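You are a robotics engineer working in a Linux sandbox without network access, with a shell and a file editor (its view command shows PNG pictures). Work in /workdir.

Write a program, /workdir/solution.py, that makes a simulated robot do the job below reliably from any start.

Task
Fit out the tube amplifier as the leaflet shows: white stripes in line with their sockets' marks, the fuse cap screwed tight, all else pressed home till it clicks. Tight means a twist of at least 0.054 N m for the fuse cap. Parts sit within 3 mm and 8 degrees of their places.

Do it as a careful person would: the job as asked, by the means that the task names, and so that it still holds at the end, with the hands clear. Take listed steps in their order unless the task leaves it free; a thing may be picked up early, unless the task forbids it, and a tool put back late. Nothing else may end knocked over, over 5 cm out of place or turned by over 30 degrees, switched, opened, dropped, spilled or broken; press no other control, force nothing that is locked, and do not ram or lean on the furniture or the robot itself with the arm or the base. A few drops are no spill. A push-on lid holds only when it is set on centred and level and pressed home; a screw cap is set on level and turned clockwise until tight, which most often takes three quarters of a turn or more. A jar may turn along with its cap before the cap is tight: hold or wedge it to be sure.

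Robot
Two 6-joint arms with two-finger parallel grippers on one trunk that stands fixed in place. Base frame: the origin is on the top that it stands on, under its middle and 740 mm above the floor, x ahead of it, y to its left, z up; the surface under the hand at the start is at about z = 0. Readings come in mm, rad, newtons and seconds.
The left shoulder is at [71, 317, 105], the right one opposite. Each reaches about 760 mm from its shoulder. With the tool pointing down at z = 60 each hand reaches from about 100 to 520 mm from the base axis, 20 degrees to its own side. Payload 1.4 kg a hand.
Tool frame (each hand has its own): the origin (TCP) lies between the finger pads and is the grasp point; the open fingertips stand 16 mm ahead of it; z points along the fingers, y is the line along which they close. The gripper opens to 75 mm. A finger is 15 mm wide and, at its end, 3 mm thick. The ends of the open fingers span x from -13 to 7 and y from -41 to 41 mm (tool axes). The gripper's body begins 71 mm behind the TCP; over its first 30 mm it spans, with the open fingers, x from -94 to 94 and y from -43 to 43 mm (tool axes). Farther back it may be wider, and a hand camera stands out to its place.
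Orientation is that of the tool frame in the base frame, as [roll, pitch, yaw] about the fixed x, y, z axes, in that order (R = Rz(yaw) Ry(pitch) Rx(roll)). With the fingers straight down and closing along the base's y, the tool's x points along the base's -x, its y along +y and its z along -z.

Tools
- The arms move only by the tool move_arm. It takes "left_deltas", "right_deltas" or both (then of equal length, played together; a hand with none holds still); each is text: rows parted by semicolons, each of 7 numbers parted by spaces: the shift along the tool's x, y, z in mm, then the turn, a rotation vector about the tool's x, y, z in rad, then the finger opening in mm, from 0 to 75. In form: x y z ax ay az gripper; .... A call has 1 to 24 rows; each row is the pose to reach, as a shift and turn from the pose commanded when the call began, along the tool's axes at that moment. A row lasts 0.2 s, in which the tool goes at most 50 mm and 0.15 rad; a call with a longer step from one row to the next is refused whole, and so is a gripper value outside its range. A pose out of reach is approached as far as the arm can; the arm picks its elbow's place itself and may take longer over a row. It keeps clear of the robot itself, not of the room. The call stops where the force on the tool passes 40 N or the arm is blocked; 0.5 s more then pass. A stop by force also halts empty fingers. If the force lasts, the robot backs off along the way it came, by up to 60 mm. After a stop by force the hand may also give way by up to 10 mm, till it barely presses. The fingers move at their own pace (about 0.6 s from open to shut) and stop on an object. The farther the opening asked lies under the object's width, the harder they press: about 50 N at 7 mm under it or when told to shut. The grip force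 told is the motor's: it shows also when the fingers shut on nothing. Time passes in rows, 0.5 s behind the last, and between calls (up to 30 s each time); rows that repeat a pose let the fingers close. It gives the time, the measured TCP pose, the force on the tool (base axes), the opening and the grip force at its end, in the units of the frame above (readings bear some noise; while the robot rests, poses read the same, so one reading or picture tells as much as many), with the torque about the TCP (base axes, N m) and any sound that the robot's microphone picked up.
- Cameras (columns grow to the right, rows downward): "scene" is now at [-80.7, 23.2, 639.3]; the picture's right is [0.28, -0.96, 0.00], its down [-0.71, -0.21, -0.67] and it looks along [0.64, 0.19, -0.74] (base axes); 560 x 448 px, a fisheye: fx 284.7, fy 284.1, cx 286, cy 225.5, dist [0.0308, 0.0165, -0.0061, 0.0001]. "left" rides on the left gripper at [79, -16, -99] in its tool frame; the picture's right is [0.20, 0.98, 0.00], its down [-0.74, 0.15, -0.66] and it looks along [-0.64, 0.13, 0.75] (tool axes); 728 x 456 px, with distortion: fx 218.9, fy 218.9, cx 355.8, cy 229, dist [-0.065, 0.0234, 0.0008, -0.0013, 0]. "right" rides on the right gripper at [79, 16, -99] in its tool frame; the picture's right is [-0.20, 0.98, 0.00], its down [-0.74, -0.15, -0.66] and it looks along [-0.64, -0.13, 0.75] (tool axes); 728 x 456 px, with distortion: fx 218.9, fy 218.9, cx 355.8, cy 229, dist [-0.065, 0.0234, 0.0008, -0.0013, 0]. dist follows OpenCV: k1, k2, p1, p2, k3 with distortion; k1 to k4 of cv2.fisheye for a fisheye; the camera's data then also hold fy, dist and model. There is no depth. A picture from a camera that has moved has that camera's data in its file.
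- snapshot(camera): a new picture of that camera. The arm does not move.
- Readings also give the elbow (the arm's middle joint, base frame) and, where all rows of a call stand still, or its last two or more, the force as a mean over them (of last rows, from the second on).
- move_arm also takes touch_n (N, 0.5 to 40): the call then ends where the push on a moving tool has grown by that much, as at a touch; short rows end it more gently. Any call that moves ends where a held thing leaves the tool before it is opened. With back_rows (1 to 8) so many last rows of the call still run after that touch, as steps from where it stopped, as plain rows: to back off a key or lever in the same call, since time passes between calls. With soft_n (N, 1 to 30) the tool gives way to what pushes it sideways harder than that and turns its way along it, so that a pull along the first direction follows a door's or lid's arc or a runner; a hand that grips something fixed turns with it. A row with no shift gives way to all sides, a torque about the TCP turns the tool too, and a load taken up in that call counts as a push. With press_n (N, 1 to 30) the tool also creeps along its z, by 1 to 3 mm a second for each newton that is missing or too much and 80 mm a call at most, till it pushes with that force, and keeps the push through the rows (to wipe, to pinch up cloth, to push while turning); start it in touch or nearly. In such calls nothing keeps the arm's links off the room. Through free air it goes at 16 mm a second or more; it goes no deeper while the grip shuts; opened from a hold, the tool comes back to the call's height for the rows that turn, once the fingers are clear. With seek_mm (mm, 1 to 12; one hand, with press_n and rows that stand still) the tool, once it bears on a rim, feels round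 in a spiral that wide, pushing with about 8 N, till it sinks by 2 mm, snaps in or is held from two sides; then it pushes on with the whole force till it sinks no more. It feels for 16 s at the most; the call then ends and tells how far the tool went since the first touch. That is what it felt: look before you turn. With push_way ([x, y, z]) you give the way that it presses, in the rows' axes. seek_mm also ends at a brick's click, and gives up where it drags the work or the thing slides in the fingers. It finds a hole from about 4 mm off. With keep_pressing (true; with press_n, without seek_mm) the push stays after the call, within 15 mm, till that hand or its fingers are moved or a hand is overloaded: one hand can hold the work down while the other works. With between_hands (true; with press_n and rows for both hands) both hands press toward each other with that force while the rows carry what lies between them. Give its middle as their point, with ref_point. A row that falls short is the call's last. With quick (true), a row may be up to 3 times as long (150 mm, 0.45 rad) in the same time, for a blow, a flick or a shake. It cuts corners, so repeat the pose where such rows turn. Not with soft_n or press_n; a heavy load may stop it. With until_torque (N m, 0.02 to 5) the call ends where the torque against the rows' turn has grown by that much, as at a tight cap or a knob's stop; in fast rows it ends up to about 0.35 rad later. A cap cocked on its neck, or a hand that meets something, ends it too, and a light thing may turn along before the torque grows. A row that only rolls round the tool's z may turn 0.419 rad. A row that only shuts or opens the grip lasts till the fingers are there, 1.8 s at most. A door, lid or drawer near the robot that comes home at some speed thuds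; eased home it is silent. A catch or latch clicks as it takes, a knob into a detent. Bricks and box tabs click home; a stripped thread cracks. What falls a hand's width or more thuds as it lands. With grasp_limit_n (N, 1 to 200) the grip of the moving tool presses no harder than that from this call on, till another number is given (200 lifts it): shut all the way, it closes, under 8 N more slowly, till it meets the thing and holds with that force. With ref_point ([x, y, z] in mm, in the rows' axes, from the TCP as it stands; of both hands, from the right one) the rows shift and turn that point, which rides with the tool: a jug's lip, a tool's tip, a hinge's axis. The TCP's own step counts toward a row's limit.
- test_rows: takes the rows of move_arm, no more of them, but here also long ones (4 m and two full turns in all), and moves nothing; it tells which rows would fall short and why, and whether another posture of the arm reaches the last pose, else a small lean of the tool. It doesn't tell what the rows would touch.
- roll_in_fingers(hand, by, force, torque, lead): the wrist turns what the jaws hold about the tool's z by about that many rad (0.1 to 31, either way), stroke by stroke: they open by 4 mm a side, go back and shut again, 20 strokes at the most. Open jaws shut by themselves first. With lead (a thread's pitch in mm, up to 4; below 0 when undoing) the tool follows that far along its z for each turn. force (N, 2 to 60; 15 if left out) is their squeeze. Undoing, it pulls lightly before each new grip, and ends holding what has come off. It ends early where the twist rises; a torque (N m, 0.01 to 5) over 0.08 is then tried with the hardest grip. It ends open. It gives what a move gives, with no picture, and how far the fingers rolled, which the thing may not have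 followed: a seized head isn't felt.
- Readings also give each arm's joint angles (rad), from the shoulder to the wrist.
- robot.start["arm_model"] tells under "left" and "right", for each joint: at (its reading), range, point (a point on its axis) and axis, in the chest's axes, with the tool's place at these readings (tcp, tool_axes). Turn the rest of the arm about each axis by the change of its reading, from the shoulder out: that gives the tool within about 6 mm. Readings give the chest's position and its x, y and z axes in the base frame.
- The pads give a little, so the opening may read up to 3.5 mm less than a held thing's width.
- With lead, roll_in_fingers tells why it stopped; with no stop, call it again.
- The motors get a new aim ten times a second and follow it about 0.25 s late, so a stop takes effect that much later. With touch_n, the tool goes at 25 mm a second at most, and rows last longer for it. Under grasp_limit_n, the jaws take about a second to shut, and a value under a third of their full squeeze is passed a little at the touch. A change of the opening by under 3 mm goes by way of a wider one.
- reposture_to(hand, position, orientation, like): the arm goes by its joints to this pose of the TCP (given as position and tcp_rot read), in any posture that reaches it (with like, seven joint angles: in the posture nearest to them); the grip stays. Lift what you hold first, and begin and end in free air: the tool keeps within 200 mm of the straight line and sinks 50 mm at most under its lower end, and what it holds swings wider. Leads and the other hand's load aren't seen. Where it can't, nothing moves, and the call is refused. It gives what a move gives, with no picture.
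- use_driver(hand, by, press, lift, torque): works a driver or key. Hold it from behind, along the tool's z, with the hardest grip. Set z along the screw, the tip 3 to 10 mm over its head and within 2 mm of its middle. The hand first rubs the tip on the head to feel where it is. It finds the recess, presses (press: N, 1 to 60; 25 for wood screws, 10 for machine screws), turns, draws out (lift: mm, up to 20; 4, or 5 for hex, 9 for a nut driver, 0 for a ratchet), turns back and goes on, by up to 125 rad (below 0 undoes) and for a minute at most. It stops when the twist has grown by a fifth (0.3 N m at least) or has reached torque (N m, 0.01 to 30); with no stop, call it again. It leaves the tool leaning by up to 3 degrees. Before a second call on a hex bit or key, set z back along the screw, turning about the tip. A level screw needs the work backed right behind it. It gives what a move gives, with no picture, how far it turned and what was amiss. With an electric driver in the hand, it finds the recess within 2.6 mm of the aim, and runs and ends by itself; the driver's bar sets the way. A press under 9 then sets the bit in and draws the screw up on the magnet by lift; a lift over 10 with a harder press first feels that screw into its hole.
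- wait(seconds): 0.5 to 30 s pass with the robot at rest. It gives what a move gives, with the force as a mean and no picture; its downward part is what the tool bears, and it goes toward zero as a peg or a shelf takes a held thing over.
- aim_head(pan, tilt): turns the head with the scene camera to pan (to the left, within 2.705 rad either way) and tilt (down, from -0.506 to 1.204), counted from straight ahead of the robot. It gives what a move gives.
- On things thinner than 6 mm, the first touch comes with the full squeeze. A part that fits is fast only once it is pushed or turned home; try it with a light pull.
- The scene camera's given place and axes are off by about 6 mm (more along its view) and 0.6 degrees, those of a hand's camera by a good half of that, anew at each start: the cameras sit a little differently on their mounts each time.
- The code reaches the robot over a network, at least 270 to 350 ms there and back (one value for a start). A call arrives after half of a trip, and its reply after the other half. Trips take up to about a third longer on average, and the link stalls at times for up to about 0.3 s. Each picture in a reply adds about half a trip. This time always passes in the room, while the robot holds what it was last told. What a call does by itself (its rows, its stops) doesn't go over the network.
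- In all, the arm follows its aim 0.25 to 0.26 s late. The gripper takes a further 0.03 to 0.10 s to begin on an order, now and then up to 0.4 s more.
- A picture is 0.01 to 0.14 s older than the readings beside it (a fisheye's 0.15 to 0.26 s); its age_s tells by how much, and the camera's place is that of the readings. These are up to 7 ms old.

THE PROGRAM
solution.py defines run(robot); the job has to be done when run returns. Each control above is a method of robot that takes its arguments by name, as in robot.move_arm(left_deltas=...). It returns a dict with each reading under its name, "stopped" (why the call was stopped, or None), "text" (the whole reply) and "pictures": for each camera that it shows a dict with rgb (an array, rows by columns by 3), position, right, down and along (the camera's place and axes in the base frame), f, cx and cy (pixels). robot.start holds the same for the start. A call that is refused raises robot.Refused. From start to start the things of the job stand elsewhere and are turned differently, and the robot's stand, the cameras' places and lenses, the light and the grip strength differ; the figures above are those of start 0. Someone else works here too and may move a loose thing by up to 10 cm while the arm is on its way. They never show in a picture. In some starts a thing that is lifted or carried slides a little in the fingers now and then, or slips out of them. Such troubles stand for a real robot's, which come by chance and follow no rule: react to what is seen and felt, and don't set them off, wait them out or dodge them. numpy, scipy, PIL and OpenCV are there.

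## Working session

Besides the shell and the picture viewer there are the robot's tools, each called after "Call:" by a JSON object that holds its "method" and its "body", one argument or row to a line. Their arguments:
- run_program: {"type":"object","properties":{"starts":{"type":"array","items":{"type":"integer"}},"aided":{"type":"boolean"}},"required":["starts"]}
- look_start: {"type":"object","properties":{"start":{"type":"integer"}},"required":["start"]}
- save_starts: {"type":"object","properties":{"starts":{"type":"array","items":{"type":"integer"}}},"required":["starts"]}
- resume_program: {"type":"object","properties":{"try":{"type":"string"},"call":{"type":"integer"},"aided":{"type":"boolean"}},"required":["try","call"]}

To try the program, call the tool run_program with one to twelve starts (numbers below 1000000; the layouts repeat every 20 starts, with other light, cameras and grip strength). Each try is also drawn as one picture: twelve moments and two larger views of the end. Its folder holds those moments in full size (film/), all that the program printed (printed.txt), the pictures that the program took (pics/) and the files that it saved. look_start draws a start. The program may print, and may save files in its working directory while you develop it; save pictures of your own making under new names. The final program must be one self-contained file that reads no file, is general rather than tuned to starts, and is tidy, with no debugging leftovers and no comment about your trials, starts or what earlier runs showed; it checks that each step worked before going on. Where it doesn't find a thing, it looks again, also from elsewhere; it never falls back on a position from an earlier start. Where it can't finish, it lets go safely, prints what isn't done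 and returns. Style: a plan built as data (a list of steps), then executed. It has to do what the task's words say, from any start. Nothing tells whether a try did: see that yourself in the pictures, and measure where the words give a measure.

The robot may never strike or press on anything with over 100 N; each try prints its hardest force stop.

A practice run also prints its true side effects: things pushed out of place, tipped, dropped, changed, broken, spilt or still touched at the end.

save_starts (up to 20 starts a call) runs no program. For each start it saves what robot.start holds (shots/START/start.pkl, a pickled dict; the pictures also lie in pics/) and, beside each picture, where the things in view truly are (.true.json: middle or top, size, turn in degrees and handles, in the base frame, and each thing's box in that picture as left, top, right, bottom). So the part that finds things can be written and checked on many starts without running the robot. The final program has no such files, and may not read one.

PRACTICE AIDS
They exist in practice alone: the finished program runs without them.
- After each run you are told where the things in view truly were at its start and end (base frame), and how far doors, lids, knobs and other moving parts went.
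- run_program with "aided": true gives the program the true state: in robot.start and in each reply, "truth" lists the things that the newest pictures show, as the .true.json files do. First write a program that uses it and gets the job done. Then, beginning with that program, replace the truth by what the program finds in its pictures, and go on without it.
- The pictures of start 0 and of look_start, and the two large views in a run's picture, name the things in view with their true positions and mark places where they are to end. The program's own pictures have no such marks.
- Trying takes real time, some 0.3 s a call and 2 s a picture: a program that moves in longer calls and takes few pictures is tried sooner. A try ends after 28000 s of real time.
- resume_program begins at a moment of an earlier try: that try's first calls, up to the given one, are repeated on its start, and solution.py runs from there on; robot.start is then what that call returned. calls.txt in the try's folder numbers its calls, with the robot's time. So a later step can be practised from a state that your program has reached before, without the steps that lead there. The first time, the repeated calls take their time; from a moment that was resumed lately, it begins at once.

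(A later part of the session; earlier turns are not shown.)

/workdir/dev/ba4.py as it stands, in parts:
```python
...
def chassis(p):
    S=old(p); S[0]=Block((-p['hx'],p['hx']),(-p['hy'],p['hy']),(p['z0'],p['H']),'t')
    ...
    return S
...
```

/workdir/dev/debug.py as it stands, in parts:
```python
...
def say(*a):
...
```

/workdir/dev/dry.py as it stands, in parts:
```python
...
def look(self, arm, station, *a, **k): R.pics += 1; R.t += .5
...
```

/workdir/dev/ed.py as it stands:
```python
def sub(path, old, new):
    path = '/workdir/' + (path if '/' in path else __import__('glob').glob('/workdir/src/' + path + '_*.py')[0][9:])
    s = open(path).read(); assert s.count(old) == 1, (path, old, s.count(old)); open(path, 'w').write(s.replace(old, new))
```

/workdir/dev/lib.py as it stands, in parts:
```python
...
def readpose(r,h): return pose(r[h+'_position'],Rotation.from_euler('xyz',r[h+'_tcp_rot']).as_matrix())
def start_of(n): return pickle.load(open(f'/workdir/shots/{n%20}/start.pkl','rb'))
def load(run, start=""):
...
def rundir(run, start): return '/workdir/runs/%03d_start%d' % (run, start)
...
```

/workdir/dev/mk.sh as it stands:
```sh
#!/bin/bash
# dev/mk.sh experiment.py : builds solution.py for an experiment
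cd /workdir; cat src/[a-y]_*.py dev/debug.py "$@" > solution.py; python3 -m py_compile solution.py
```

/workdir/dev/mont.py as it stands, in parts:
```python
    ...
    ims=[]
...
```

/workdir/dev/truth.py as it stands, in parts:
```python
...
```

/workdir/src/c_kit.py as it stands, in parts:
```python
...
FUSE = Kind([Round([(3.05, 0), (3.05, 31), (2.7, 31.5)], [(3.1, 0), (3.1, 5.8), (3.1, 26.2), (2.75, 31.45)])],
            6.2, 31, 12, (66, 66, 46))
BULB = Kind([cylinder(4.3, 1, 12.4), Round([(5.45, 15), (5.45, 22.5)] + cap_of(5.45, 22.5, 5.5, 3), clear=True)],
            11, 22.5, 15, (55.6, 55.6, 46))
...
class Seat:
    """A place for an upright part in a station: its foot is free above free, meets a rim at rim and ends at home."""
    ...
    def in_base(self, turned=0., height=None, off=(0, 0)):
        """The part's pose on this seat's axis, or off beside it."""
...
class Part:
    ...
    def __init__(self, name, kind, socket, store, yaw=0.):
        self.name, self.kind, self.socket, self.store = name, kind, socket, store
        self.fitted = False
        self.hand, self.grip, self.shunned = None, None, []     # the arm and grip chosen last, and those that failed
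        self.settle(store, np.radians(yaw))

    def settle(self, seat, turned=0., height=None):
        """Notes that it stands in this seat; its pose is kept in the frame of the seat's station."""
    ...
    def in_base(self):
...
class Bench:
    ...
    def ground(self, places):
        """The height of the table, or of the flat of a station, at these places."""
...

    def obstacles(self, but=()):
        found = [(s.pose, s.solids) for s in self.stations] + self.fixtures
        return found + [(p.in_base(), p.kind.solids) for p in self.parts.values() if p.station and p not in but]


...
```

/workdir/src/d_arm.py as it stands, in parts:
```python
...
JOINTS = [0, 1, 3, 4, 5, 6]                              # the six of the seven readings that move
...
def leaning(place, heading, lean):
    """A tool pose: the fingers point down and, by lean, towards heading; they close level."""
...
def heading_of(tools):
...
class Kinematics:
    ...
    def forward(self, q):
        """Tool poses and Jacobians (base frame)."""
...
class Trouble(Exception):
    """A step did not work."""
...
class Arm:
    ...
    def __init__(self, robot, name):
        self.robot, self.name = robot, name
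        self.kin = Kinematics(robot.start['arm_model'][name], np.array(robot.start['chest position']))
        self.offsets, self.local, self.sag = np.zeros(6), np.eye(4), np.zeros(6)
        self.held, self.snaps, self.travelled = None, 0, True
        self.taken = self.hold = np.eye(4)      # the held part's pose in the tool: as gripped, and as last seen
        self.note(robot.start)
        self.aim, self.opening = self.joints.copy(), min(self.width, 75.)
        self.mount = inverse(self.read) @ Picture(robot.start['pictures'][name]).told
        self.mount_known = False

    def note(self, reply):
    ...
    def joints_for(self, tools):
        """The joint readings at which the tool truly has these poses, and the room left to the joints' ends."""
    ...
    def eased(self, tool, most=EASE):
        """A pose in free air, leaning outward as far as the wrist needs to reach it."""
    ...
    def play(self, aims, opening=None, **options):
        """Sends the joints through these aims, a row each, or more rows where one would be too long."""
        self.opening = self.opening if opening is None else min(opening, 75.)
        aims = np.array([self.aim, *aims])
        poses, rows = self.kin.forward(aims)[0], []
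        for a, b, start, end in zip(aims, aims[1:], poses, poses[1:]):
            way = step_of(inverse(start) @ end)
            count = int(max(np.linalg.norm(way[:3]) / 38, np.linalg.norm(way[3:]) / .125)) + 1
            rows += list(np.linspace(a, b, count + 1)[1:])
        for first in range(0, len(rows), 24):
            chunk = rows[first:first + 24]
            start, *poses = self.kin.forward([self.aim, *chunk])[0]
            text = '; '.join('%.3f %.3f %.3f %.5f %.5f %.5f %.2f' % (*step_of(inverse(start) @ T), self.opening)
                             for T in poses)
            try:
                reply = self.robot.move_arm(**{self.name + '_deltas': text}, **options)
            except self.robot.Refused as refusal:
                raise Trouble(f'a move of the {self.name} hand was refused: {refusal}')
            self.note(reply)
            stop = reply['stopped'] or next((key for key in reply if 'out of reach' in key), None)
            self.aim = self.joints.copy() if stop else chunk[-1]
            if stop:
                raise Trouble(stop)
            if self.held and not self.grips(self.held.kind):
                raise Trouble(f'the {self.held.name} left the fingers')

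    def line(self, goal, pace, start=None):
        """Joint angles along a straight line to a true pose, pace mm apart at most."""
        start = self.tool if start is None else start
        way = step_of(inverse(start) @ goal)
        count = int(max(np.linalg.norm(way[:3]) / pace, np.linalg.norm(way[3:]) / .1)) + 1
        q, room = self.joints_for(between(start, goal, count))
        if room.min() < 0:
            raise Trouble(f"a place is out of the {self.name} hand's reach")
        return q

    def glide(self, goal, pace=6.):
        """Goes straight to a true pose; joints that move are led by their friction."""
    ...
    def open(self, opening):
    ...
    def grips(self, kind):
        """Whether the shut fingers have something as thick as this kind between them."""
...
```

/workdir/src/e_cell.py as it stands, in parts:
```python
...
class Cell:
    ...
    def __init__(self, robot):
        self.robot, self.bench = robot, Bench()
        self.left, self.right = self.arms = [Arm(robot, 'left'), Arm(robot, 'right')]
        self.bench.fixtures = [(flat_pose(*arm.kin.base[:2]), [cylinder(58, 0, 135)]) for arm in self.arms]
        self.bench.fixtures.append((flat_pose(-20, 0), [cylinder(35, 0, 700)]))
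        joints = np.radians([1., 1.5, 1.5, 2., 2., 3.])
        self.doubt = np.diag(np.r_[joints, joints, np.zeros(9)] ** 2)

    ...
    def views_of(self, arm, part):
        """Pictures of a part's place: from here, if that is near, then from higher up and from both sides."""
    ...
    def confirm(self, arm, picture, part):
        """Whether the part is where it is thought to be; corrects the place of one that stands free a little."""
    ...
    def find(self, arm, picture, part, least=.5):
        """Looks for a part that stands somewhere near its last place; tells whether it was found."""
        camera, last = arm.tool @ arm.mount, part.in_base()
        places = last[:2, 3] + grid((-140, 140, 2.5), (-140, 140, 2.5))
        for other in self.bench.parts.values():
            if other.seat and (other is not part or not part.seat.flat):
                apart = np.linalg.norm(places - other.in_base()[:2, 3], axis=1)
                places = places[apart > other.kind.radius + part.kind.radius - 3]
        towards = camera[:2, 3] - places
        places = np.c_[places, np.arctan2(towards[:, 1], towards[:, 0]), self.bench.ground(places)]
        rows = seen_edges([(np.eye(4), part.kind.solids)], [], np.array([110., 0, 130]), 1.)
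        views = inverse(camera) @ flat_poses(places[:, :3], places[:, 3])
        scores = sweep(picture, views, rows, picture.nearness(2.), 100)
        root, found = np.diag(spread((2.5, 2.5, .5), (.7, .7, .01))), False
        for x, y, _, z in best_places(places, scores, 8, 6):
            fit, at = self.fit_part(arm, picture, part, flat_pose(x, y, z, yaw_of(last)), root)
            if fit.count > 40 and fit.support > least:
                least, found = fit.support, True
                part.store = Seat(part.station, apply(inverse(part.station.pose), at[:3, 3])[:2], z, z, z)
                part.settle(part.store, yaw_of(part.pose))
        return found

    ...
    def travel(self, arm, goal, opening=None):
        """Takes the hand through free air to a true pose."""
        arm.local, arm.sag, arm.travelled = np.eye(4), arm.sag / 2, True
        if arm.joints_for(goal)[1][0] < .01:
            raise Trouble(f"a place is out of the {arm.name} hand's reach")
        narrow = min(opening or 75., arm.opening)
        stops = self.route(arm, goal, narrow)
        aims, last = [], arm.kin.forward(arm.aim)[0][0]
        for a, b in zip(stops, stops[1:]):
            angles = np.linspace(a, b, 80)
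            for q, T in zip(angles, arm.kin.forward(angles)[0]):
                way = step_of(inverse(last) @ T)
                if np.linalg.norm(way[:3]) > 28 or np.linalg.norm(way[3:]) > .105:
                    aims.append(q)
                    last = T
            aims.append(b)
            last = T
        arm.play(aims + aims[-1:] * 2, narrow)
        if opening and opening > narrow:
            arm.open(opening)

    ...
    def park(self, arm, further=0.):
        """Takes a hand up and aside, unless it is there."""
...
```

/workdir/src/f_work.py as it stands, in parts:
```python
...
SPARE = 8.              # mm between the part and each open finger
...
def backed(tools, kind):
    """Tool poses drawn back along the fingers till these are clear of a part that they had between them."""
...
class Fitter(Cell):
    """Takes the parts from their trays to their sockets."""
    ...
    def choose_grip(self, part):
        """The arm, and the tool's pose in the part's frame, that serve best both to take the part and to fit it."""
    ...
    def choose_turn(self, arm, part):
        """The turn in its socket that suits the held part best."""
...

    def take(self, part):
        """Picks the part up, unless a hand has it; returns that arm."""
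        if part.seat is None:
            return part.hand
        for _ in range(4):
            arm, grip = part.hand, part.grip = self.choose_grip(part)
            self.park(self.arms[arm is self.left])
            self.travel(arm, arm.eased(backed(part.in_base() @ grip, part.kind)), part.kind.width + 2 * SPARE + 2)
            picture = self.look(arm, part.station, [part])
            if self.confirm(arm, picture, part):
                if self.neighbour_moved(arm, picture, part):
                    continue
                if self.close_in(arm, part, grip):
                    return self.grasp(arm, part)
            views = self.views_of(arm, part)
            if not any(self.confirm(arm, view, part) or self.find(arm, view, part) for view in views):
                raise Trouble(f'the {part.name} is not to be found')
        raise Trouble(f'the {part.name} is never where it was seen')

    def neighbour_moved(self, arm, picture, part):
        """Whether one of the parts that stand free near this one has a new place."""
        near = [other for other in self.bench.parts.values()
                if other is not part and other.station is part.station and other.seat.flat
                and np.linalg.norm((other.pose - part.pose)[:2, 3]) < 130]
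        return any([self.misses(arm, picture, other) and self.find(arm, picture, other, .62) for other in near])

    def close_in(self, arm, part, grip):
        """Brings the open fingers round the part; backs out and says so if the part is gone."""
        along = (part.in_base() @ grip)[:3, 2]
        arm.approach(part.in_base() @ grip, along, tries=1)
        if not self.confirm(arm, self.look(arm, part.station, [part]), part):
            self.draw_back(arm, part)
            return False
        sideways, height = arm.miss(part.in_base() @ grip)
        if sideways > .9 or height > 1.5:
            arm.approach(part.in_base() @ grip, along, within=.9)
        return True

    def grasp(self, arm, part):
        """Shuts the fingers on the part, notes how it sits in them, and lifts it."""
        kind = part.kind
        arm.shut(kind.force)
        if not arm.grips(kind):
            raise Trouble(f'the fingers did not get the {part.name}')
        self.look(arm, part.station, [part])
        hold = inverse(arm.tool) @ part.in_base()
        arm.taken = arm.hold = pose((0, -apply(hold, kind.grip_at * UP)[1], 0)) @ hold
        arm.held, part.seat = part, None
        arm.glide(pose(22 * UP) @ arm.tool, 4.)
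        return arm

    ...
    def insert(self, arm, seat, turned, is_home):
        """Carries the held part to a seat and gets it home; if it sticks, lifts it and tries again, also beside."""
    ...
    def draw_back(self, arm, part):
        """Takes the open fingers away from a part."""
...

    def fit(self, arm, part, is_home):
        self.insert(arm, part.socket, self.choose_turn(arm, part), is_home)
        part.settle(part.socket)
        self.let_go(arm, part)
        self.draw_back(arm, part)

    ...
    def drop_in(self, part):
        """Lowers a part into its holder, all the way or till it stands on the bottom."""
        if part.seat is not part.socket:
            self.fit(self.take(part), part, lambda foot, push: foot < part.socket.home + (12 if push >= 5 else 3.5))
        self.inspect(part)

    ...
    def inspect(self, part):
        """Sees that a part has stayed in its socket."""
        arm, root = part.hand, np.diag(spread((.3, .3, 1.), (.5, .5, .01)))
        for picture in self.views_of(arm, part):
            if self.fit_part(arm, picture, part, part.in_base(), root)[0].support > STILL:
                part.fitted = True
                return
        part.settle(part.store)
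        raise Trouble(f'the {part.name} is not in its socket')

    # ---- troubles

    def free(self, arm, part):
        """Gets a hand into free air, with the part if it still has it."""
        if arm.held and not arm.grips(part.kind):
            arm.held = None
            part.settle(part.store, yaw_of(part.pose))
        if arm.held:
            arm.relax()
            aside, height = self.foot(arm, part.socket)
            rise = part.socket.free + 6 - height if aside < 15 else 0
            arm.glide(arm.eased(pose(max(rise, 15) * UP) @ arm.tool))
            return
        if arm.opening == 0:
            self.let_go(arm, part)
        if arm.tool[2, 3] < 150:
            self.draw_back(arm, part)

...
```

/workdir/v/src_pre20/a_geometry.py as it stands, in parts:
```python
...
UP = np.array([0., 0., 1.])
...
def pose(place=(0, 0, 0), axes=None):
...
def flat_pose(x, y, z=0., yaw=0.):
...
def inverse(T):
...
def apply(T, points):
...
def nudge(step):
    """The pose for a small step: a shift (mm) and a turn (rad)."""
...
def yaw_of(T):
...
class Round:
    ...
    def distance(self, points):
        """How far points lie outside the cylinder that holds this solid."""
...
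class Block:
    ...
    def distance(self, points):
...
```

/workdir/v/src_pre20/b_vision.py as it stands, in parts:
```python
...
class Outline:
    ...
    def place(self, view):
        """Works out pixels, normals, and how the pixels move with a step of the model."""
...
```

```bash
cd /workdir && export OMP_NUM_THREADS=1 && cat > dev/body.py <<'EOF'
exec(open('dev/lib.py').read())
C,_=pickle.load(open(rundir(20,106)+'/log.pkl','rb')); st=start_of(106)
for n,name,kw,r in C:
    if 191<=n<=196 and name=='move_arm':
        h='left' if 'left_deltas' in kw else 'right'; rows=np.array([x.split() for x in kw[h+'_deltas'].split(';')],float)
        print(n,h,len(rows),r[h+'_position'],r[h+'_joint angles'],r[h+'_elbow'])
        if n==193:
            T0=readpose(prev,h)
            for x in rows: T=T0@nudge(x[:6]); print('    ',T[:3,3].round(),'heading %.0f lean %.0f'%(np.degrees(heading_of(T)),np.degrees(np.arccos(-T[2,2]))))
            print([k for k in r if 'reach' in k],[r[k] for k in r if 'reach' in k])
    if name=='move_arm': prev=r
print(st['arm_model']['right']['range'])
EOF
python3 dev/body.py; sed -n 1,30p runs/020_start106/log.txt | grep travel; grep -l "robot's body" runs/*/log.txt
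```

```text
191 left 10 [215.0, 454.7, 188.1] [-0.775, -0.155, 0.0, 1.698, 1.431, 1.564, -0.077] [41.5, 283.3, 365.6]
192 left 3 [214.9, 454.7, 188.2] [-0.773, -0.155, 0.0, 1.698, 1.433, 1.564, -0.08] [41.5, 283.3, 365.6]
193 right 11 [250.8, -268.3, 59.2] [0.194, -0.443, 0.0, 2.426, 0.82, 1.602, -0.009] [-31.9, -320.4, 345.1]
     [ 222. -444.  172.] heading -33 lean 11
     [ 237. -423.  157.] heading -28 lean 12
     [ 248. -400.  143.] heading -22 lean 13
     [ 256. -375.  127.] heading -16 lean 14
     [ 261. -350.  112.] heading -10 lean 15
     [ 262. -325.   97.] heading -4 lean 16
     [ 259. -301.   81.] heading 2 lean 17
     [ 253. -278.   65.] heading 8 lean 19
     [ 246. -260.   53.] heading 12 lean 20
     [ 246. -260.   53.] heading 12 lean 20
     [ 246. -260.   53.] heading 12 lean 20
['right hand out of reach, approached as far as the arm can'] ["row 9 (row 9: the arm would meet the robot's body; short by 8.0 mm and 0.035 rad)"]
194 right 6 [239.1, -267.0, 86.5] [0.215, -0.506, 0.0, 2.349, 0.962, 1.609, 0.019] [-47.8, -324.2, 336.6]
195 right 6 [244.9, -253.4, 55.7] [0.312, -0.429, 0.0, 2.428, 0.845, 1.752, 0.415] [-27.0, -326.3, 345.5]
[[-2.58309, 3.01942], [-1.53589, 2.05949], [0.0, 0.0], [0.03491, 3.05433], [-1.53589, 1.53589], [0.03491, 3.10669], [-2.05949, 2.05949]]
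[   2    6.5]   travel left [268. 442. 165.] heading 34 lean 6
[   4    9.0]   travel left [268. 226. 165.] heading -20 lean 6
[   6   12.9]   travel right [ 258. -285.  165.] heading 4 lean 6
[   8   16.0]   travel right [273.  11. 165.] heading 56 lean 10
[  10   20.3]   travel right [ 213. -458.  190.] heading -46 lean 10
[  11   25.7]   travel left [255. 415.  65.] heading 30 lean 0
[  18   38.7]   travel left [299. 211. 101.] heading -16 lean 0
runs/018_start25/log.txt
runs/018_start27/log.txt
runs/020_start106/log.txt
```

```bash
cd /workdir && export OMP_NUM_THREADS=1 && cat > dev/e11.py <<'EOF'
def _run(robot):
    F = Fitter(robot); arm = F.right
    def tour(tag):
        for b, r, h in ((.5, 420, 200), (-.5, 250, 160), (0, 330, 120)):
            goal = arm.eased(leaning((arm.kin.base[0] + r * np.cos(b), arm.kin.base[1] + r * np.sin(b), h + 60), b, .4), .9)
            q = arm.joints_for(goal)[0][0]; arm.play([q, q, q])
            print(tag, (arm.aim - arm.joints) * 1000)
    arm.glide(arm.eased(pose(100 * UP) @ arm.tool, .6), 15.)
    tour('before')
    q = arm.joints.copy(); q[3] = 1.9
    try: arm.play([q])
    except Trouble as e: print('trouble', e)
    tour('after stop')
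    for back in (0, 1):
        q = arm.joints.copy(); q7 = np.zeros(7); q7[JOINTS] = q; T = arm.kin.forward(q)[0][0]; t = SPY.t
        r = robot.reposture_to(hand='right', position=T[:3, 3].tolist(), orientation=Rotation.from_matrix(T[:3, :3]).as_euler('xyz').tolist(), like=q7.tolist())
        arm.note(r); arm.aim = q; print(r['text'][-300:], SPY.t - t, (arm.aim - arm.joints) * 1000)
        tour('after reposture')
EOF
dev/mk.sh dev/e11.py
```

```text
(no output)
```

Call:
{"method": "run_program", "body": {
  "starts": [106],
  "aided": true
}}

```text
start 106: the program ran to its end; ended at 38 s after 16 calls; force stops 0; side effects: none; picture: runs/021_start106/film.png
truly, at the start (base frame, mm): amplifier chassis middle [353.0, 154.0, 54.0], turned -96.0 degrees; glass fuse middle [260.0, 530.0, 24.0], turned -90.0 degrees; pilot bulb middle [260.0, 410.0, 22.0], turned -90.0 degrees; fuse cap middle [260.0, 470.0, 20.0], turned -90.0 degrees; pilot dome middle [260.0, 350.0, 27.0], turned -90.0 degrees; round control knob middle [260.0, -258.0, 18.0], turned -94.0 degrees; round control knob middle [254.0, -337.0, 18.0], turned -94.0 degrees; small tube middle [330.0, 510.0, 38.0], turned -90.0 degrees; small tube middle [330.0, 440.0, 38.0], turned -90.0 degrees; small tube middle [330.0, 370.0, 38.0], turned -90.0 degrees; tube shield middle [400.0, 510.0, 38.0], turned -90.0 degrees; tube shield middle [400.0, 440.0, 38.0], turned -90.0 degrees; tube shield middle [400.0, 370.0, 38.0], turned -90.0 degrees; rectifier tube middle [348.0, -219.0, 54.0], turned -59.0 degrees; can capacitor middle [344.0, -279.0, 54.0], turned -144.0 degrees; output tube middle [339.0, -334.0, 64.0], turned -119.0 degrees
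truly, at the end (base frame, mm): amplifier chassis middle [353.0, 154.0, 54.0], turned -96.0 degrees; glass fuse middle [260.0, 530.0, 24.0], turned -90.0 degrees; pilot bulb middle [260.0, 410.0, 22.0], turned -90.0 degrees; fuse cap middle [260.0, 470.0, 20.0], turned -90.0 degrees; pilot dome middle [260.0, 350.0, 27.0], turned -90.0 degrees; round control knob middle [260.0, -258.0, 18.0], turned -94.0 degrees; round control knob middle [254.0, -337.0, 18.0], turned -94.0 degrees; small tube middle [330.0, 510.0, 38.0], turned -90.0 degrees; small tube middle [330.0, 440.0, 38.0], turned -90.0 degrees; small tube middle [330.0, 370.0, 38.0], turned -90.0 degrees; tube shield middle [400.0, 510.0, 38.0], turned -90.0 degrees; tube shield middle [400.0, 440.0, 38.0], turned -90.0 degrees; tube shield middle [400.0, 370.0, 38.0], turned -90.0 degrees; rectifier tube middle [348.0, -219.0, 54.0], turned -59.0 degrees; can capacitor middle [344.0, -279.0, 54.0], turned -144.0 degrees; output tube middle [339.0, -334.0, 64.0], turned -119.0 degrees
before [-1.63  5.29 -1.86 -3.43  1.08 -0.9 ]
before [13.31  1.53 -2.19 -2.35  3.71 12.65]
before [  7.65  16.79 -14.37   4.53   6.83  12.16]
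trouble right hand out of reach, approached as far as the arm can
after stop [  2.96  15.07 -31.23   9.15   3.32   4.83]
after stop [-6.26  0.81 -8.3   5.46 -9.47 -4.47]
after stop [-12.56   1.89  -6.41   4.49  -5.92  -5.5 ]
: [0.01, -0.03, 0.04]
right_grip_width: 75.1
right_grip_force: 0.0
right_joint angles: [0.012, 0.035, 0.0, 1.583, 1.124, 1.574, 0.003]
right_elbow: [88.5, -302.3, 371.6]
chest position: [-0.1, -0.0, 104.9]
chest axes: [[1.0, 0.0, 0.0], [0.0, 1.0, 0.0], [0.0, 0.0, 1.0]]
head pan, tilt: [0.017, 0.965] 1.0 [ 0.76  0.39 -0.4   0.03  2.29  0.7 ]
after reposture [-1.05  5.15 -2.74  1.57  0.18  1.33]
after reposture [  7.3    6.93 -10.77   1.86  -2.54   2.5 ]
after reposture [  9.51  10.31 -15.85  -0.5    5.62  12.1 ]
: [0.0, 0.04, -0.03]
right_grip_width: 75.1
right_grip_force: 0.0
right_joint angles: [-0.01, 0.024, 0.0, 1.592, 1.129, 1.564, -0.012]
right_elbow: [87.6, -300.0, 369.6]
chest position: [-0.1, -0.0, 104.9]
chest axes: [[1.0, 0.0, 0.0], [0.0, 1.0, 0.0], [0.0, 0.0, 1.0]]
head pan, tilt: [0.017, 0.965] 1.0 [ 1.21  0.29  0.11 -0.42  1.47  1.12]
after reposture [-0.54 -1.67  7.01 -5.36  1.62  0.05]
after reposture [-6.96 -6.62 11.49 -6.9  -7.36 -4.2 ]
after reposture [ 1.47  0.2  -3.19 -2.01  4.93  0.81]
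ended at 16 37.9
```

```bash
cd /workdir && export OMP_NUM_THREADS=1 && cat > dev/e11.py <<'EOF'
def _run(robot):
    F = Fitter(robot); arm = F.right
    def joints(b, r, h):
        return arm.joints_for(arm.eased(leaning((arm.kin.base[0] + r * np.cos(b), arm.kin.base[1] + r * np.sin(b), h), b, .4), .9))[0][0]
    A, B, C = joints(.5, 420, 260), joints(-.5, 250, 220), joints(0, 330, 180)
    def probe(tag):
        out = []
        for q in (A, B):
            e = []
            for s in (1, -1):
                arm.play([q + s * .04] * 2 + list(q + s * np.linspace(.03, 0, 4)[:, None]) + [q] * 2); e.append(arm.aim - arm.joints)
            out.append(500 * (e[0] + e[1]))
        print(tag, out[0].round(), out[1].round(), 'half gap', (500 * (e[1] - e[0])).round())
    def repost(q):
        q7 = np.zeros(7); q7[JOINTS] = q; T = arm.kin.forward(q)[0][0]; t = SPY.t
        r = robot.reposture_to(hand='right', position=T[:3, 3].tolist(), orientation=Rotation.from_matrix(T[:3, :3]).as_euler('xyz').tolist(), like=q7.tolist())
        arm.note(r); arm.aim = q; print('   reposture', round(SPY.t - t, 1), ((arm.aim - arm.joints) * 1000).round(), r['stopped'], r['text'][:60].replace('\n', '|'))
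    arm.glide(arm.eased(pose(100 * UP) @ arm.tool, .6), 15.)
    probe('start'); probe('again')
    q = arm.joints.copy(); q[3] = 1.9
    try: arm.play([q])
    except Trouble as e: print('trouble', e)
    probe('after stop')
    for k in range(2):
        arm.play([C] * 3); repost(arm.joints.copy()); probe('same place')
    for k in range(3):
        arm.play([C] * 3); repost(C + (-1) ** k * .05); probe('other place')
EOF
dev/mk.sh dev/e11.py
```

```text
(no output)
```

Call:
{"method": "run_program", "body": {
  "starts": [106],
  "aided": true
}}

```text
start 106: the program ran to its end; ended at 123 s after 44 calls; force stops 0; side effects: none; picture: runs/022_start106/film.png
truly, at the start (base frame, mm): amplifier chassis middle [353.0, 154.0, 54.0], turned -96.0 degrees; glass fuse middle [260.0, 530.0, 24.0], turned -90.0 degrees; pilot bulb middle [260.0, 410.0, 22.0], turned -90.0 degrees; fuse cap middle [260.0, 470.0, 20.0], turned -90.0 degrees; pilot dome middle [260.0, 350.0, 27.0], turned -90.0 degrees; round control knob middle [260.0, -258.0, 18.0], turned -94.0 degrees; round control knob middle [254.0, -337.0, 18.0], turned -94.0 degrees; small tube middle [330.0, 510.0, 38.0], turned -90.0 degrees; small tube middle [330.0, 440.0, 38.0], turned -90.0 degrees; small tube middle [330.0, 370.0, 38.0], turned -90.0 degrees; tube shield middle [400.0, 510.0, 38.0], turned -90.0 degrees; tube shield middle [400.0, 440.0, 38.0], turned -90.0 degrees; tube shield middle [400.0, 370.0, 38.0], turned -90.0 degrees; rectifier tube middle [348.0, -219.0, 54.0], turned -59.0 degrees; can capacitor middle [344.0, -279.0, 54.0], turned -144.0 degrees; output tube middle [339.0, -334.0, 64.0], turned -119.0 degrees
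truly, at the end (base frame, mm): amplifier chassis middle [353.0, 154.0, 54.0], turned -96.0 degrees; glass fuse middle [260.0, 530.0, 24.0], turned -90.0 degrees; pilot bulb middle [260.0, 410.0, 22.0], turned -90.0 degrees; fuse cap middle [260.0, 470.0, 20.0], turned -90.0 degrees; pilot dome middle [260.0, 350.0, 27.0], turned -90.0 degrees; round control knob middle [260.0, -258.0, 18.0], turned -94.0 degrees; round control knob middle [254.0, -337.0, 18.0], turned -94.0 degrees; small tube middle [330.0, 510.0, 38.0], turned -90.0 degrees; small tube middle [330.0, 440.0, 38.0], turned -90.0 degrees; small tube middle [330.0, 370.0, 38.0], turned -90.0 degrees; tube shield middle [400.0, 510.0, 38.0], turned -90.0 degrees; tube shield middle [400.0, 440.0, 38.0], turned -90.0 degrees; tube shield middle [400.0, 370.0, 38.0], turned -90.0 degrees; rectifier tube middle [348.0, -219.0, 54.0], turned -59.0 degrees; can capacitor middle [344.0, -279.0, 54.0], turned -144.0 degrees; output tube middle [339.0, -334.0, 64.0], turned -119.0 degrees
start [-0.  1.  0. -2.  1. -1.] [-1. -0.  1.  0. -1.  0.] half gap [7. 3. 0. 5. 9. 8.]
again [ 1. -1.  3. -2. -1. -2.] [ 5. -0.  1. -0.  4.  4.] half gap [0. 3. 4. 2. 4. 0.]
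trouble right hand out of reach, approached as far as the arm can
after stop [-7.  1. -4. -3. -5. -2.] [ -4.   1.   6. -10.  -4.   0.] half gap [5. 5. 1. 4. 7. 6.]
   reposture 1.0 [ 0. -1.  1. -2.  2.  0.] None time: 46.6|left_position: [193.9, 526.5, 126.7]|left_tcp_rot
same place [-3. -5.  9. -3. -1. -3.] [-1. -3.  5. -4. -0. -1.] half gap [ 5.  9. -5.  8.  9.  7.]
   reposture 1.1 [ 1.  0. -0.  0.  1. -1.] None time: 62.5|left_position: [193.9, 526.5, 126.8]|left_tcp_rot
same place [-2. -3.  9. -7. -1. -3.] [ 2. -4.  1.  1. -1.  2.] half gap [ 0.  0. 10. -0.  6.  0.]
   reposture 1.0 [4. 2. 4. 1. 8. 4.] None time: 78.4|left_position: [193.9, 526.5, 126.8]|left_tcp_rot
other place [ -1.   6. -17.   9.  -4.  -0.] [-4.  5. -5.  4. -1. -3.] half gap [6. 3. 4. 4. 5. 4.]
   reposture 1.2 [-4. -9.  3. -9. -7. -3.] None time: 94.4|left_position: [193.9, 526.5, 126.8]|left_tcp_rot
other place [-4.  1. -4.  1. -2. -4.] [-3.  5. -3. -0. -3. -2.] half gap [8. 4. 2. 4. 9. 8.]
   reposture 1.1 [5. 5. 1. 5. 5. 6.] None time: 110.3|left_position: [193.7, 526.6, 126.8]|left_tcp_ro
other place [ 1. -4.  1. -3.  1. -0.] [ 8. -1.  5. -4.  4.  6.] half gap [3. 3. 2. 4. 6. 4.]
ended at 44 122.8
```

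```bash
cd /workdir && export OMP_NUM_THREADS=1 && cat dev/t3.py | head -30; python3 - <<'EOF'
exec(open('/workdir/dev/ed.py').read())
sub('d', "self.held, self.snaps, self.travelled = None, 0, True\n", "self.held, self.snaps, self.travelled, self.stopped = None, 0, True, False\n")
sub('d', '''            self.aim = self.joints.copy() if stop else chunk[-1]
            if stop:
                raise Trouble(stop)
''', '''            self.aim = self.joints.copy() if stop else chunk[-1]
            if stop:
                self.stopped = True
                raise Trouble(stop)
''')
sub('d', '''    def line(self, goal''', '''    def reset_aim(self):
        """After a stop the robot's own aim is not known: sets it to where the hand is, which must be free air."""
        angles, self.aim, self.sag = np.zeros(7), self.joints.copy(), np.zeros(6)
        angles[JOINTS], orientation = self.joints, Rotation.from_matrix(self.read[:3, :3]).as_euler('xyz')
        try:
            self.note(self.robot.reposture_to(hand=self.name, position=self.read[:3, 3].tolist(),
                                              orientation=orientation.tolist(), like=angles.tolist()))
            self.stopped = False
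        except self.robot.Refused as refusal:
            print(f"the {self.name} hand's aim could not be set: {refusal}")

    def line(self, goal''')
sub('e', '''        arm.local, arm.sag, arm.travelled =''', '''        if arm.stopped:
            arm.reset_aim()
        arm.local, arm.sag, arm.travelled =''')
sub('f', "arm.glide(pose(22 * UP) @ arm.tool, 4.)", "arm.glide(arm.eased(pose(22 * UP) @ arm.tool), 4.)")
EOF
python3 dev/t3.py "[6,5,7,13]" 2>&1 | cut -c1-330; sed -i 's/cylinder(58, 0, 135)/cylinder(64, 0, 135)/' src/e_cell.py; python3 dev/t3.py "[6,5,7,13]" 2>&1 | cut -c1-330
```

```text
exec(open('dev/lib.py').read())
exec(open('dev/truth.py').read())
class R: pass
def hl(T): return np.degrees(np.arctan2(-T[0,1],T[1,1])), np.degrees(np.arccos(-T[2,2]))
for n in eval(sys.argv[1]):
    r=R(); r.start=start_of(n); F=Fitter(r); true_stations(F,json.load(open(f'shots/{n}/pics/000_scene.true.json'))['things'])
    for a in F.arms: a.joints=a.joints_for(F.stand(a,.8,220,190))[0][0]
    o=[]; t=time.time()
    for _,name in PLAN:
        p=F.bench.parts[name]
        try: arm,g=F.choose_grip(p)
        except Trouble as e: o.append(name+' NONE'); continue
        arm.hold=inverse(g); tn=F.choose_turn(arm,p); S=F.seated(arm,p,tn,p.kind.home_at); T=p.in_base()@g
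        B=hand_balls(p.kind.width+16,arm.mount[:3,3]); ob=F.obstacles(arm,[p]); gaps=clearance(np.array([T,S]),B[B[:,2]<=-12],ob); rm=arm.joints_for([pose(22*UP)@T,pose((p.kind.free_at-p.kind.home_at+8)*UP)@S])[1]
        o.append('%s %s L%.0f h%.0f>%.0f g%.0f/%.0f r%.0f/%.0f'%(name[0]+name[-1],arm.name[0],hl(T)[1],hl(T)[0],hl(S)[0],*gaps,*100*rm))
        p.station,p.pose=F.bench.chassis,p.seat
    print(n,F.bench.chassis.pose[:2,3].round(),round(np.degrees(yaw_of(F.bench.chassis.pose))),'|'.join(o if len(sys.argv)>2 else o[4:6]+o[12:]),'%.0fs'%(time.time()-t),flush=True)
Traceback (most recent call last):
  File "/workdir/dev/t3.py", line 13, in <module>
    arm.hold=inverse(g); tn=F.choose_turn(arm,p); S=F.seated(arm,p,tn,p.kind.home_at); T=p.in_base()@g
                                                    ^^^^^^^^
AttributeError: 'Fitter' object has no attribute 'seated'
Traceback (most recent call last):
  File "/workdir/dev/t3.py", line 13, in <module>
    arm.hold=inverse(g); tn=F.choose_turn(arm,p); S=F.seated(arm,p,tn,p.kind.home_at); T=p.in_base()@g
                                                    ^^^^^^^^
AttributeError: 'Fitter' object has no attribute 'seated'
```

```bash
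cd /workdir && export OMP_NUM_THREADS=1 && sed -i 's/S=F.seated(arm,p,tn,p.kind.home_at)/S=p.socket.in_base(tn)@g/; s/p.kind.free_at-p.kind.home_at/p.socket.free-p.socket.home/; s/p.station,p.pose=F.bench.chassis,p.seat/p.settle(p.socket)/; s/F.stand(a,.8,220,190)/F.stand(a,.8 if a is F.left else -.8,220,190)/' dev/t3.py; (python3 dev/t3.py "range(0,20,2)" > v/p0.txt 2>&1 & python3 dev/t3.py "range(1,20,2)" > v/p1.txt 2>&1; wait); cat v/p0.txt v/p1.txt | sort -n | cut -c1-260
```

```text
0 [326. 152.] 0 k1 l L20 h-48>-40 g15/18 r31/67|k2 r L10 h72>60 g14/21 r50/32|rr l L35 h-23>-50 g13/17 r56/76|cr l L45 h-58>-0 g13/12 r78/78|o1 r L20 h72>20 g12/48 r34/33|o2 r L25 h27>60 g70/11 r70/42 8s
1 [300. 167.] -6 k1 l L20 h-79>-36 g15/16 r49/57|k2 r L10 h81>64 g14/24 r36/31|rr l L30 h-14>-56 g12/19 r40/62|cr l L45 h-49>-6 g13/12 r100/65|o1 r L20 h81>14 g12/48 r27/28|o2 l L50 h-64>-46 g55/14 r83/42 8s
2 [315. 152.] 10 k1 l L20 h-79>-40 g15/23 r50/68|k2 r L10 h81>60 g14/20 r36/34|rr l L30 h-14>-40 g12/19 r40/71|cr l L45 h-49>10 g13/12 r102/81|o1 r L45 h51>-0 g13/53 r54/64|o2 l L45 h-74>-40 g60/16 r62/58 9s
3 [374. 175.] 13 k1 l L20 h-79>-27 g15/18 r35/71|k2 r L15 h81>53 g13/22 r51/33|rr l L30 h-14>-37 g12/19 r33/70|cr l L45 h-49>13 g13/12 r85/93|o1 r L30 h71>23 g13/50 r37/50|o2 l L50 h-64>-27 g55/14 r63/59 9s
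4 [374. 175.] -16 k1 l L20 h-85>-26 g15/19 r44/70|k2 r L15 h75>64 g13/26 r47/31|rr l L30 h-20>-66 g12/19 r43/49|cr l L45 h-55>-16 g13/12 r91/79|o1 r L35 h65>-6 g17/54 r44/29|o2 l L55 h-60>-46 g43/12 r90/47 8s
5 [361. 188.] -1 k1 l L20 h-83>-31 g15/16 r41/70|k2 r L15 h77>59 g13/24 r45/32|rr l L30 h-18>-51 g12/19 r38/61|cr l L45 h-53>-1 g13/12 r88/78|o1 r L30 h67>9 g13/50 r39/37|o2 l L50 h-68>-41 g54/14 r66/53 9s
6 [353. 154.] -6 k1 r L20 h-4>64 g15/26 r36/41|k2 r L10 h-94>64 g16/24 r48/27|rr l L40 h-39>-76 g17/15 r44/54|cr l L50 h-54>-6 g17/12 r48/71|o1 r L45 h46>-16 g13/53 r51/28|o2 r L25 h31>54 g70/11 r62/37 9s
7 [331. 179.] 4 k1 l L25 h-74>-36 g13/16 r59/57|k2 r L15 h76>64 g13/24 r43/40|rr l L35 h-19>-46 g13/17 r50/75|cr l L45 h-54>4 g13/12 r78/75|o1 r L30 h66>14 g13/50 r36/46|o2 l L50 h-69>-36 g55/14 r53/47 8s
8 [309. 158.] -2 k1 l L15 h-96>-42 g17/21 r36/59|k2 r L10 h74>68 g14/24 r35/33|rr l L25 h-21>-52 g11/21 r38/56|cr l L45 h-56>-2 g13/12 r111/71|o1 r L20 h74>18 g12/48 r32/32|o2 r L25 h29>58 g35/11 r58/44 8s
9 [309. 174.] -17 k1 l L15 h-96>-37 g17/18 r29/57|k2 l L30 h-76>-47 g15/15 r39/47|rr l L25 h-21>-67 g11/21 r33/47|cr l L45 h-56>-17 g13/12 r104/62|o1 r L25 h74>3 g15/51 r31/25|o2 r L25 h29>43 g47/11 r61/36 8s
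10 [275. 168.] -15 k1 l L20 h-79>-35 g15/14 r27/50|k2 r L10 h81>75 g14/27 r36/31|rr l L35 h-14>-65 g13/17 r43/63|cr l L45 h-49>-15 g13/12 r85/57|o1 r L25 h81>5 g15/51 r22/28|o2 l L50 h-64>-55 g55/14 r63/38 8s
11 [289. 183.] -5 k1 l L15 h-85>-35 g17/19 r29/56|k2 r L10 h85>65 g14/24 r40/28|rr l L25 h-10>-55 g11/21 r28/53|cr l L45 h-45>-5 g13/12 r105/60|o1 r L40 h65>-5 g15/53 r43/31|o2 l L45 h-70>-55 g59/16 r70/50 8s
12 [327. 175.] 9 k1 r L20 h24>69 g15/22 r43/43|k2 r L25 h34>59 g13/28 r36/72|rr l L35 h-11>-41 g13/17 r34/78|cr l L45 h-46>9 g13/12 r69/77|o1 r L35 h64>9 g12/50 r42/53|o2 l L50 h-61>-31 g55/14 r41/47 8s
13 [344. 152.] 2 k1 r L15 h8>62 g13/18 r44/26|k2 r L10 h-92>62 g16/21 r49/30|rr l L40 h-27>-58 g15/13 r34/78|cr l L50 h-52>2 g17/12 r55/74|o1 r L45 h48>-8 g13/53 r51/49|o2 r L25 h33>62 g70/11 r62/38 9s
14 [349. 157.] -16 k1 l L25 h-68>-36 g13/15 r60/60|k2 r L15 h72>64 g13/26 r43/41|rr l L35 h-23>-66 g13/17 r53/62|cr l L45 h-58>-16 g13/12 r76/75|o1 r L30 h62>-6 g13/50 r40/27|o2 r L25 h27>44 g70/11 r68/36 8s
15 [321. 179.] -3 k1 l L25 h-68>-33 g13/14 r59/53|k2 r L15 h82>67 g13/26 r52/41|rr l L35 h-13>-53 g13/17 r46/70|cr l L45 h-48>-3 g13/12 r80/69|o1 r L30 h72>7 g13/50 r35/39|o2 l L50 h-63>-43 g56/14 r55/45 9s
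16 [348. 158.] -17 k1 l L20 h-77>-37 g15/17 r41/68|k2 r L15 h83>63 g13/26 r50/41|rr l L30 h-12>-67 g12/19 r35/53|cr l L45 h-47>-17 g13/12 r90/75|o1 r L30 h73>-7 g13/50 r36/25|o2 r L25 h38>43 g70/11 r67/36 9s
17 [301. 163.] -24 k1 l L25 h-71>-24 g13/22 r59/48|k2 r L10 h79>66 g14/27 r36/27|rr l L35 h-16>-74 g13/17 r44/57|cr l L45 h-51>-24 g13/12 r82/60|o1 r L20 h89>6 g19/50 r19/22|o2 l L50 h-66>-64 g54/14 r60/46 8s
18 [324. 183.] -20 k1 l L15 h-98>-30 g17/19 r33/58|k2 l L30 h-78>-40 g15/16 r50/47|rr l L25 h-23>-70 g11/21 r37/43|cr l L45 h-58>-20 g13/12 r108/63|o1 r L25 h82>10 g22/52 r25/29|o2 r L25 h27>40 g37/11 r58/28 8s
19 [367. 157.] 14 k1 l L20 h-80>-36 g15/23 r40/71|k2 r L25 h-10>54 g15/27 r35/71|rr l L30 h-15>-36 g12/19 r37/72|cr l L45 h-50>14 g13/12 r87/91|o1 r L30 h70>24 g13/50 r39/55|o2 l L50 h-65>-26 g55/14 r65/60 8s
```

```bash
cd /workdir && export OMP_NUM_THREADS=1 && python3 - <<'EOF'
exec(open('/workdir/dev/ed.py').read())
sub('c', "6.2, 31, 12, (66, 66, 46))\n", "6.2, 26, 12, (66, 66, 51))\nFUSE_FALL = 5.      # the fingers end above the fuse's holder, so it slides down the last bit by itself\n")
sub('c', "        self.fitted = False\n", "        self.fitted = self.astray = False\n")
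sub('c', '''    def obstacles(self, but=()):''', '''    def spot(self, place):
        """A seat on whatever lies at this place (x and y in the base frame), as one of the nearest station."""
        point = np.r_[place, self.ground([place])]
        station = min(self.stations, key=lambda s: s.solids[0].distance(apply(inverse(s.pose), point)))
        return Seat(station, apply(inverse(station.pose), point)[:2], *[point[2]] * 3)

    def obstacles(self, but=()):''')
sub('e', '''                part.store = Seat(part.station, apply(inverse(part.station.pose), at[:3, 3])[:2], z, z, z)
                part.settle(part.store, yaw_of(part.pose))
''', '''                part.store = Seat(part.station, apply(inverse(part.station.pose), at[:3, 3])[:2], z, z, z)
                part.settle(part.store, yaw_of(part.pose))
''')
s = open('src/f_work.py').read()
a, b = s.index('    def take('), s.index('    def neighbour_moved(')
s = s[:a] + '''    def take(self, part):
        """Picks the part up, unless a hand has it; returns that arm."""
        if part.seat is None:
            return part.hand
        for _ in range(4):
            if part.astray:
                self.hunt(part.hand, part)
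            arm, grip = part.hand, part.grip = self.choose_grip(part)
            self.park(self.arms[arm is self.left])
            self.travel(arm, arm.eased(backed(part.in_base() @ grip, part.kind)), part.kind.width + 2 * SPARE + 2)
            picture = self.look(arm, part.station, [part])
            part.astray = not self.confirm(arm, picture, part)
            if not part.astray and not self.neighbour_moved(arm, picture, part) and self.close_in(arm, part, grip):
                return self.grasp(arm, part)
        raise Trouble(f'the {part.name} is never where it was seen')

    def hunt(self, arm, part):
        """Looks for a part at and around its last place."""
        if not any(self.confirm(arm, view, part) or self.find(arm, view, part) for view in self.views_of(arm, part)):
            raise Trouble(f'the {part.name} is not to be found standing anywhere near')
        part.astray = False

''' + s[b:]
open('src/f_work.py', 'w').write(s)
sub('f', '''        if not self.confirm(arm, self.look(arm, part.station, [part]), part):
            self.draw_back(arm, part)
''', '''        part.astray = not self.confirm(arm, self.look(arm, part.station, [part]), part)
        if part.astray:
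            self.draw_back(arm, part)
''')
sub('f', '''    def fit(self, arm, part, is_home):
        self.insert(arm, part.socket, self.choose_turn(arm, part), is_home)
        part.settle(part.socket)
''', '''    def fit(self, arm, part, is_home, fall=0.):
        """Gets the held part home in its socket and leaves it there."""
        self.insert(arm, part.socket, self.choose_turn(arm, part), is_home)
        part.settle(part.socket, height=part.socket.home - fall)
''')
sub('f', '''            self.fit(self.take(part), part, lambda foot, push: foot < part.socket.home + (12 if push >= 5 else 3.5))
''', '''            home = part.socket.home
            self.fit(self.take(part), part, lambda foot, push: foot < home + (8 if push >= 5 else 3), FUSE_FALL)
''')
sub('f', '''"""Lowers a part into its holder, all the way or till it stands on the bottom."""''', '''"""Lowers the fuse into its holder as far as the fingers can go, or till it stands on the bottom."""''')
sub('f', '''        part.settle(part.store)
        raise Trouble(f'the {part.name} is not in its socket')
''', '''        self.lose(part, part.in_base())
        raise Trouble(f'the {part.name} is not in its socket')
''')
sub('f', '''    def free(self, arm, part):
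        """Gets a hand into free air, with the part if it still has it."""
        if arm.held and not arm.grips(part.kind):
            arm.held = None
            part.settle(part.store, yaw_of(part.pose))
''', '''    def lose(self, part, last):
        """Notes that a part has gone from this pose: it is to be looked for below, or in its store if that is near."""
        if np.linalg.norm((last - part.store.in_base())[:2, 3]) > 15:
            part.store = self.bench.spot(last[:2, 3])
        part.settle(part.store, yaw_of(inverse(part.store.station.pose) @ last))
        part.astray = True

    def free(self, arm, part):
        """Gets a hand into free air, with the part if it still has it."""
        if arm.held and not arm.grips(part.kind):
            arm.held = None
            self.lose(part, arm.tool @ arm.hold)
''')
EOF
cat > dev/faults.py <<'EOF'
# fault injection (development only): exercises the trouble paths
PLAN = [p for p in PLAN if p[1] in ('bulb', 'fuse', 'dome', 'fuse cap', 'knob 1', 'small tube 1', 'shield 1', 'rectifier')]
DONE = set()
def once(tag):
    if tag in DONE: return False
    DONE.add(tag); say('FAULT', tag); return True
_grasp, _insert, _sink2, _turn = Fitter.grasp, Fitter.insert, Fitter.sink, Fitter.turn_cap
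def drop(arm):
    held = arm.held; arm.open(held.kind.width + 14); arm.glide(arm.eased(pose(45 * UP) @ arm.tool)); arm.held = held; arm.play([arm.aim] * 6, 0.)
def grasp(self, arm, part):
    r = _grasp(self, arm, part)
    if part.name == 'dome' and once('drop dome beside'):
        arm.glide(arm.eased(pose((-25, -20, -8)) @ arm.tool)); drop(arm)
    if part.name == 'small tube 1' and once('drop tube into holder'):
        arm.glide(arm.eased(pose((0, 0, -18)) @ arm.tool)); drop(arm)
    if part.name == 'knob 1' and once('chassis lost'):
        self.bench.chassis.pose = self.bench.chassis.pose @ flat_pose(-50, -60, 0, .3)
    return r
def sink(self, arm, seat, *a):
    name = arm.held.name
    if name in ('bulb', 'shield 1', 'rectifier') and seat is arm.held.socket and (once(name + ' trouble 1') or once(name + ' trouble 2')):
        raise Trouble('injected')
    return _sink2(self, arm, seat, *a)
def turn_cap(self, arm, seat, turns, height):
    r = _turn(self, arm, seat, turns, height)
    if height < 62.3 and once('cap stroke'):
        arm.stopped = True; raise Trouble('injected')
    return r
Fitter.grasp, Fitter.sink, Fitter.turn_cap = grasp, sink, turn_cap
EOF
awk 'length>120{print FILENAME": "FNR}' src/*.py; python3 dev/dry.py "[6]"; dev/mk.sh dev/faults.py
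```

```text
6 ok sim 845 calls 325 pics 107 worst gap (1.7, 'fuse cap', ['screw_on', 'tighten', 'turn_cap']) cpu 15
```

Call:
{"method": "run_program", "body": {
  "starts": [206,201],
  "aided": true
}}

```text
start 206: the program ran to its end; ended at 981 s after 484 calls; force stops 0; side effects: none; picture: runs/023_start206/film.png
truly, at the start (base frame, mm): amplifier chassis middle [353.0, 154.0, 54.0], turned -96.0 degrees; glass fuse middle [260.0, 530.0, 24.0], turned -90.0 degrees; pilot bulb middle [260.0, 410.0, 22.0], turned -90.0 degrees; fuse cap middle [260.0, 470.0, 20.0], turned -90.0 degrees; pilot dome middle [260.0, 350.0, 27.0], turned -90.0 degrees; round control knob middle [260.0, -258.0, 18.0], turned -94.0 degrees; round control knob middle [254.0, -337.0, 18.0], turned -94.0 degrees; small tube middle [330.0, 510.0, 38.0], turned -90.0 degrees; small tube middle [330.0, 440.0, 38.0], turned -90.0 degrees; small tube middle [330.0, 370.0, 38.0], turned -90.0 degrees; tube shield middle [400.0, 510.0, 38.0], turned -90.0 degrees; tube shield middle [400.0, 440.0, 38.0], turned -90.0 degrees; tube shield middle [400.0, 370.0, 38.0], turned -90.0 degrees; rectifier tube middle [348.0, -219.0, 54.0], turned -59.0 degrees; can capacitor middle [344.0, -279.0, 54.0], turned -144.0 degrees; output tube middle [339.0, -334.0, 64.0], turned -119.0 degrees
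truly, at the end (base frame, mm): amplifier chassis middle [353.0, 154.0, 54.0], turned -96.0 degrees; fuse cap middle [303.0, 270.0, 72.0], turned -71.0 degrees; pilot dome middle [297.0, 205.0, 65.0], turned -146.0 degrees; round control knob middle [290.0, 140.0, 59.0], turned -25.0 degrees; round control knob middle [254.0, -337.0, 18.0], turned -94.0 degrees; small tube middle [330.0, 510.0, 38.0], turned -90.0 degrees; small tube middle [330.0, 440.0, 38.0], turned -90.0 degrees; tube shield middle [400.0, 510.0, 38.0], turned -90.0 degrees; tube shield middle [400.0, 440.0, 38.0], turned -90.0 degrees; tube shield middle [344.0, 166.0, 76.0], turned -146.0 degrees; rectifier tube middle [409.0, 179.0, 91.0], turned -90.0 degrees; can capacitor middle [344.0, -279.0, 54.0], turned -144.0 degrees; output tube middle [339.0, -334.0, 64.0], turned -119.0 degrees; output tube middle [335.0, -389.0, 64.0], turned -34.0 degrees; amplifier parts board middle [360.0, 440.0, 10.0], turned -90.0 degrees; amplifier parts board middle [342.0, -304.0, 11.0], turned -94.0 degrees
bulb: injected
bulb: injected
dome: the dome left the fingers
fuse cap: injected
knob 1: the chassis is not where it was
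small tube 1: the small tube 1 left the fingers
shield 1: injected
shield 1: injected
rectifier: injected
rectifier: injected
The amplifier is fitted out.
ended at 484 981.1

start 201: the program ran to its end; ended at 943 s after 459 calls; force stops 0; side effects: none; picture: runs/023_start201/film.png
truly, at the start (base frame, mm): amplifier chassis middle [300.0, 167.0, 54.0], turned -96.0 degrees; glass fuse middle [238.0, 585.0, 24.0], turned -101.0 degrees; pilot bulb middle [215.0, 467.0, 22.0], turned -101.0 degrees; fuse cap middle [227.0, 526.0, 20.0], turned -101.0 degrees; pilot dome middle [204.0, 408.0, 27.0], turned -101.0 degrees; round control knob middle [212.0, -194.0, 18.0], turned -89.0 degrees; round control knob middle [214.0, -274.0, 18.0], turned -89.0 degrees; small tube middle [303.0, 552.0, 38.0], turned -101.0 degrees; small tube middle [290.0, 483.0, 38.0], turned -101.0 degrees; small tube middle [276.0, 415.0, 38.0], turned -101.0 degrees; tube shield middle [372.0, 539.0, 38.0], turned -101.0 degrees; tube shield middle [358.0, 470.0, 38.0], turned -101.0 degrees; tube shield middle [345.0, 401.0, 38.0], turned -101.0 degrees; rectifier tube middle [297.0, -148.0, 54.0], turned -54.0 degrees; can capacitor middle [298.0, -208.0, 54.0], turned -139.0 degrees; output tube middle [298.0, -263.0, 64.0], turned -114.0 degrees
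truly, at the end (base frame, mm): amplifier chassis middle [300.0, 167.0, 54.0], turned -96.0 degrees; fuse cap middle [252.0, 283.0, 72.0], turned -109.0 degrees; pilot dome middle [245.0, 218.0, 65.0], turned 144.0 degrees; round control knob middle [238.0, 154.0, 59.0], turned -46.0 degrees; round control knob middle [214.0, -274.0, 18.0], turned -89.0 degrees; small tube middle [303.0, 552.0, 38.0], turned -101.0 degrees; small tube middle [290.0, 483.0, 38.0], turned -101.0 degrees; tube shield middle [372.0, 539.0, 38.0], turned -101.0 degrees; tube shield middle [358.0, 470.0, 38.0], turned -101.0 degrees; tube shield middle [292.0, 179.0, 76.0], turned -167.0 degrees; rectifier tube middle [356.0, 191.0, 91.0], turned -96.0 degrees; can capacitor middle [298.0, -208.0, 54.0], turned -139.0 degrees; output tube middle [298.0, -263.0, 64.0], turned -114.0 degrees; output tube middle [299.0, -318.0, 64.0], turned -29.0 degrees; amplifier parts board middle [319.0, 478.0, 10.0], turned -101.0 degrees; amplifier parts board middle [298.0, -233.0, 11.0], turned -89.0 degrees
bulb: injected
bulb: injected
dome: the dome left the fingers
fuse cap: injected
knob 1: the chassis is not where it was
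small tube 1: the small tube 1 left the fingers
shield 1: injected
shield 1: injected
rectifier: injected
rectifier: injected
The amplifier is fitted out.
ended at 459 943.0
```

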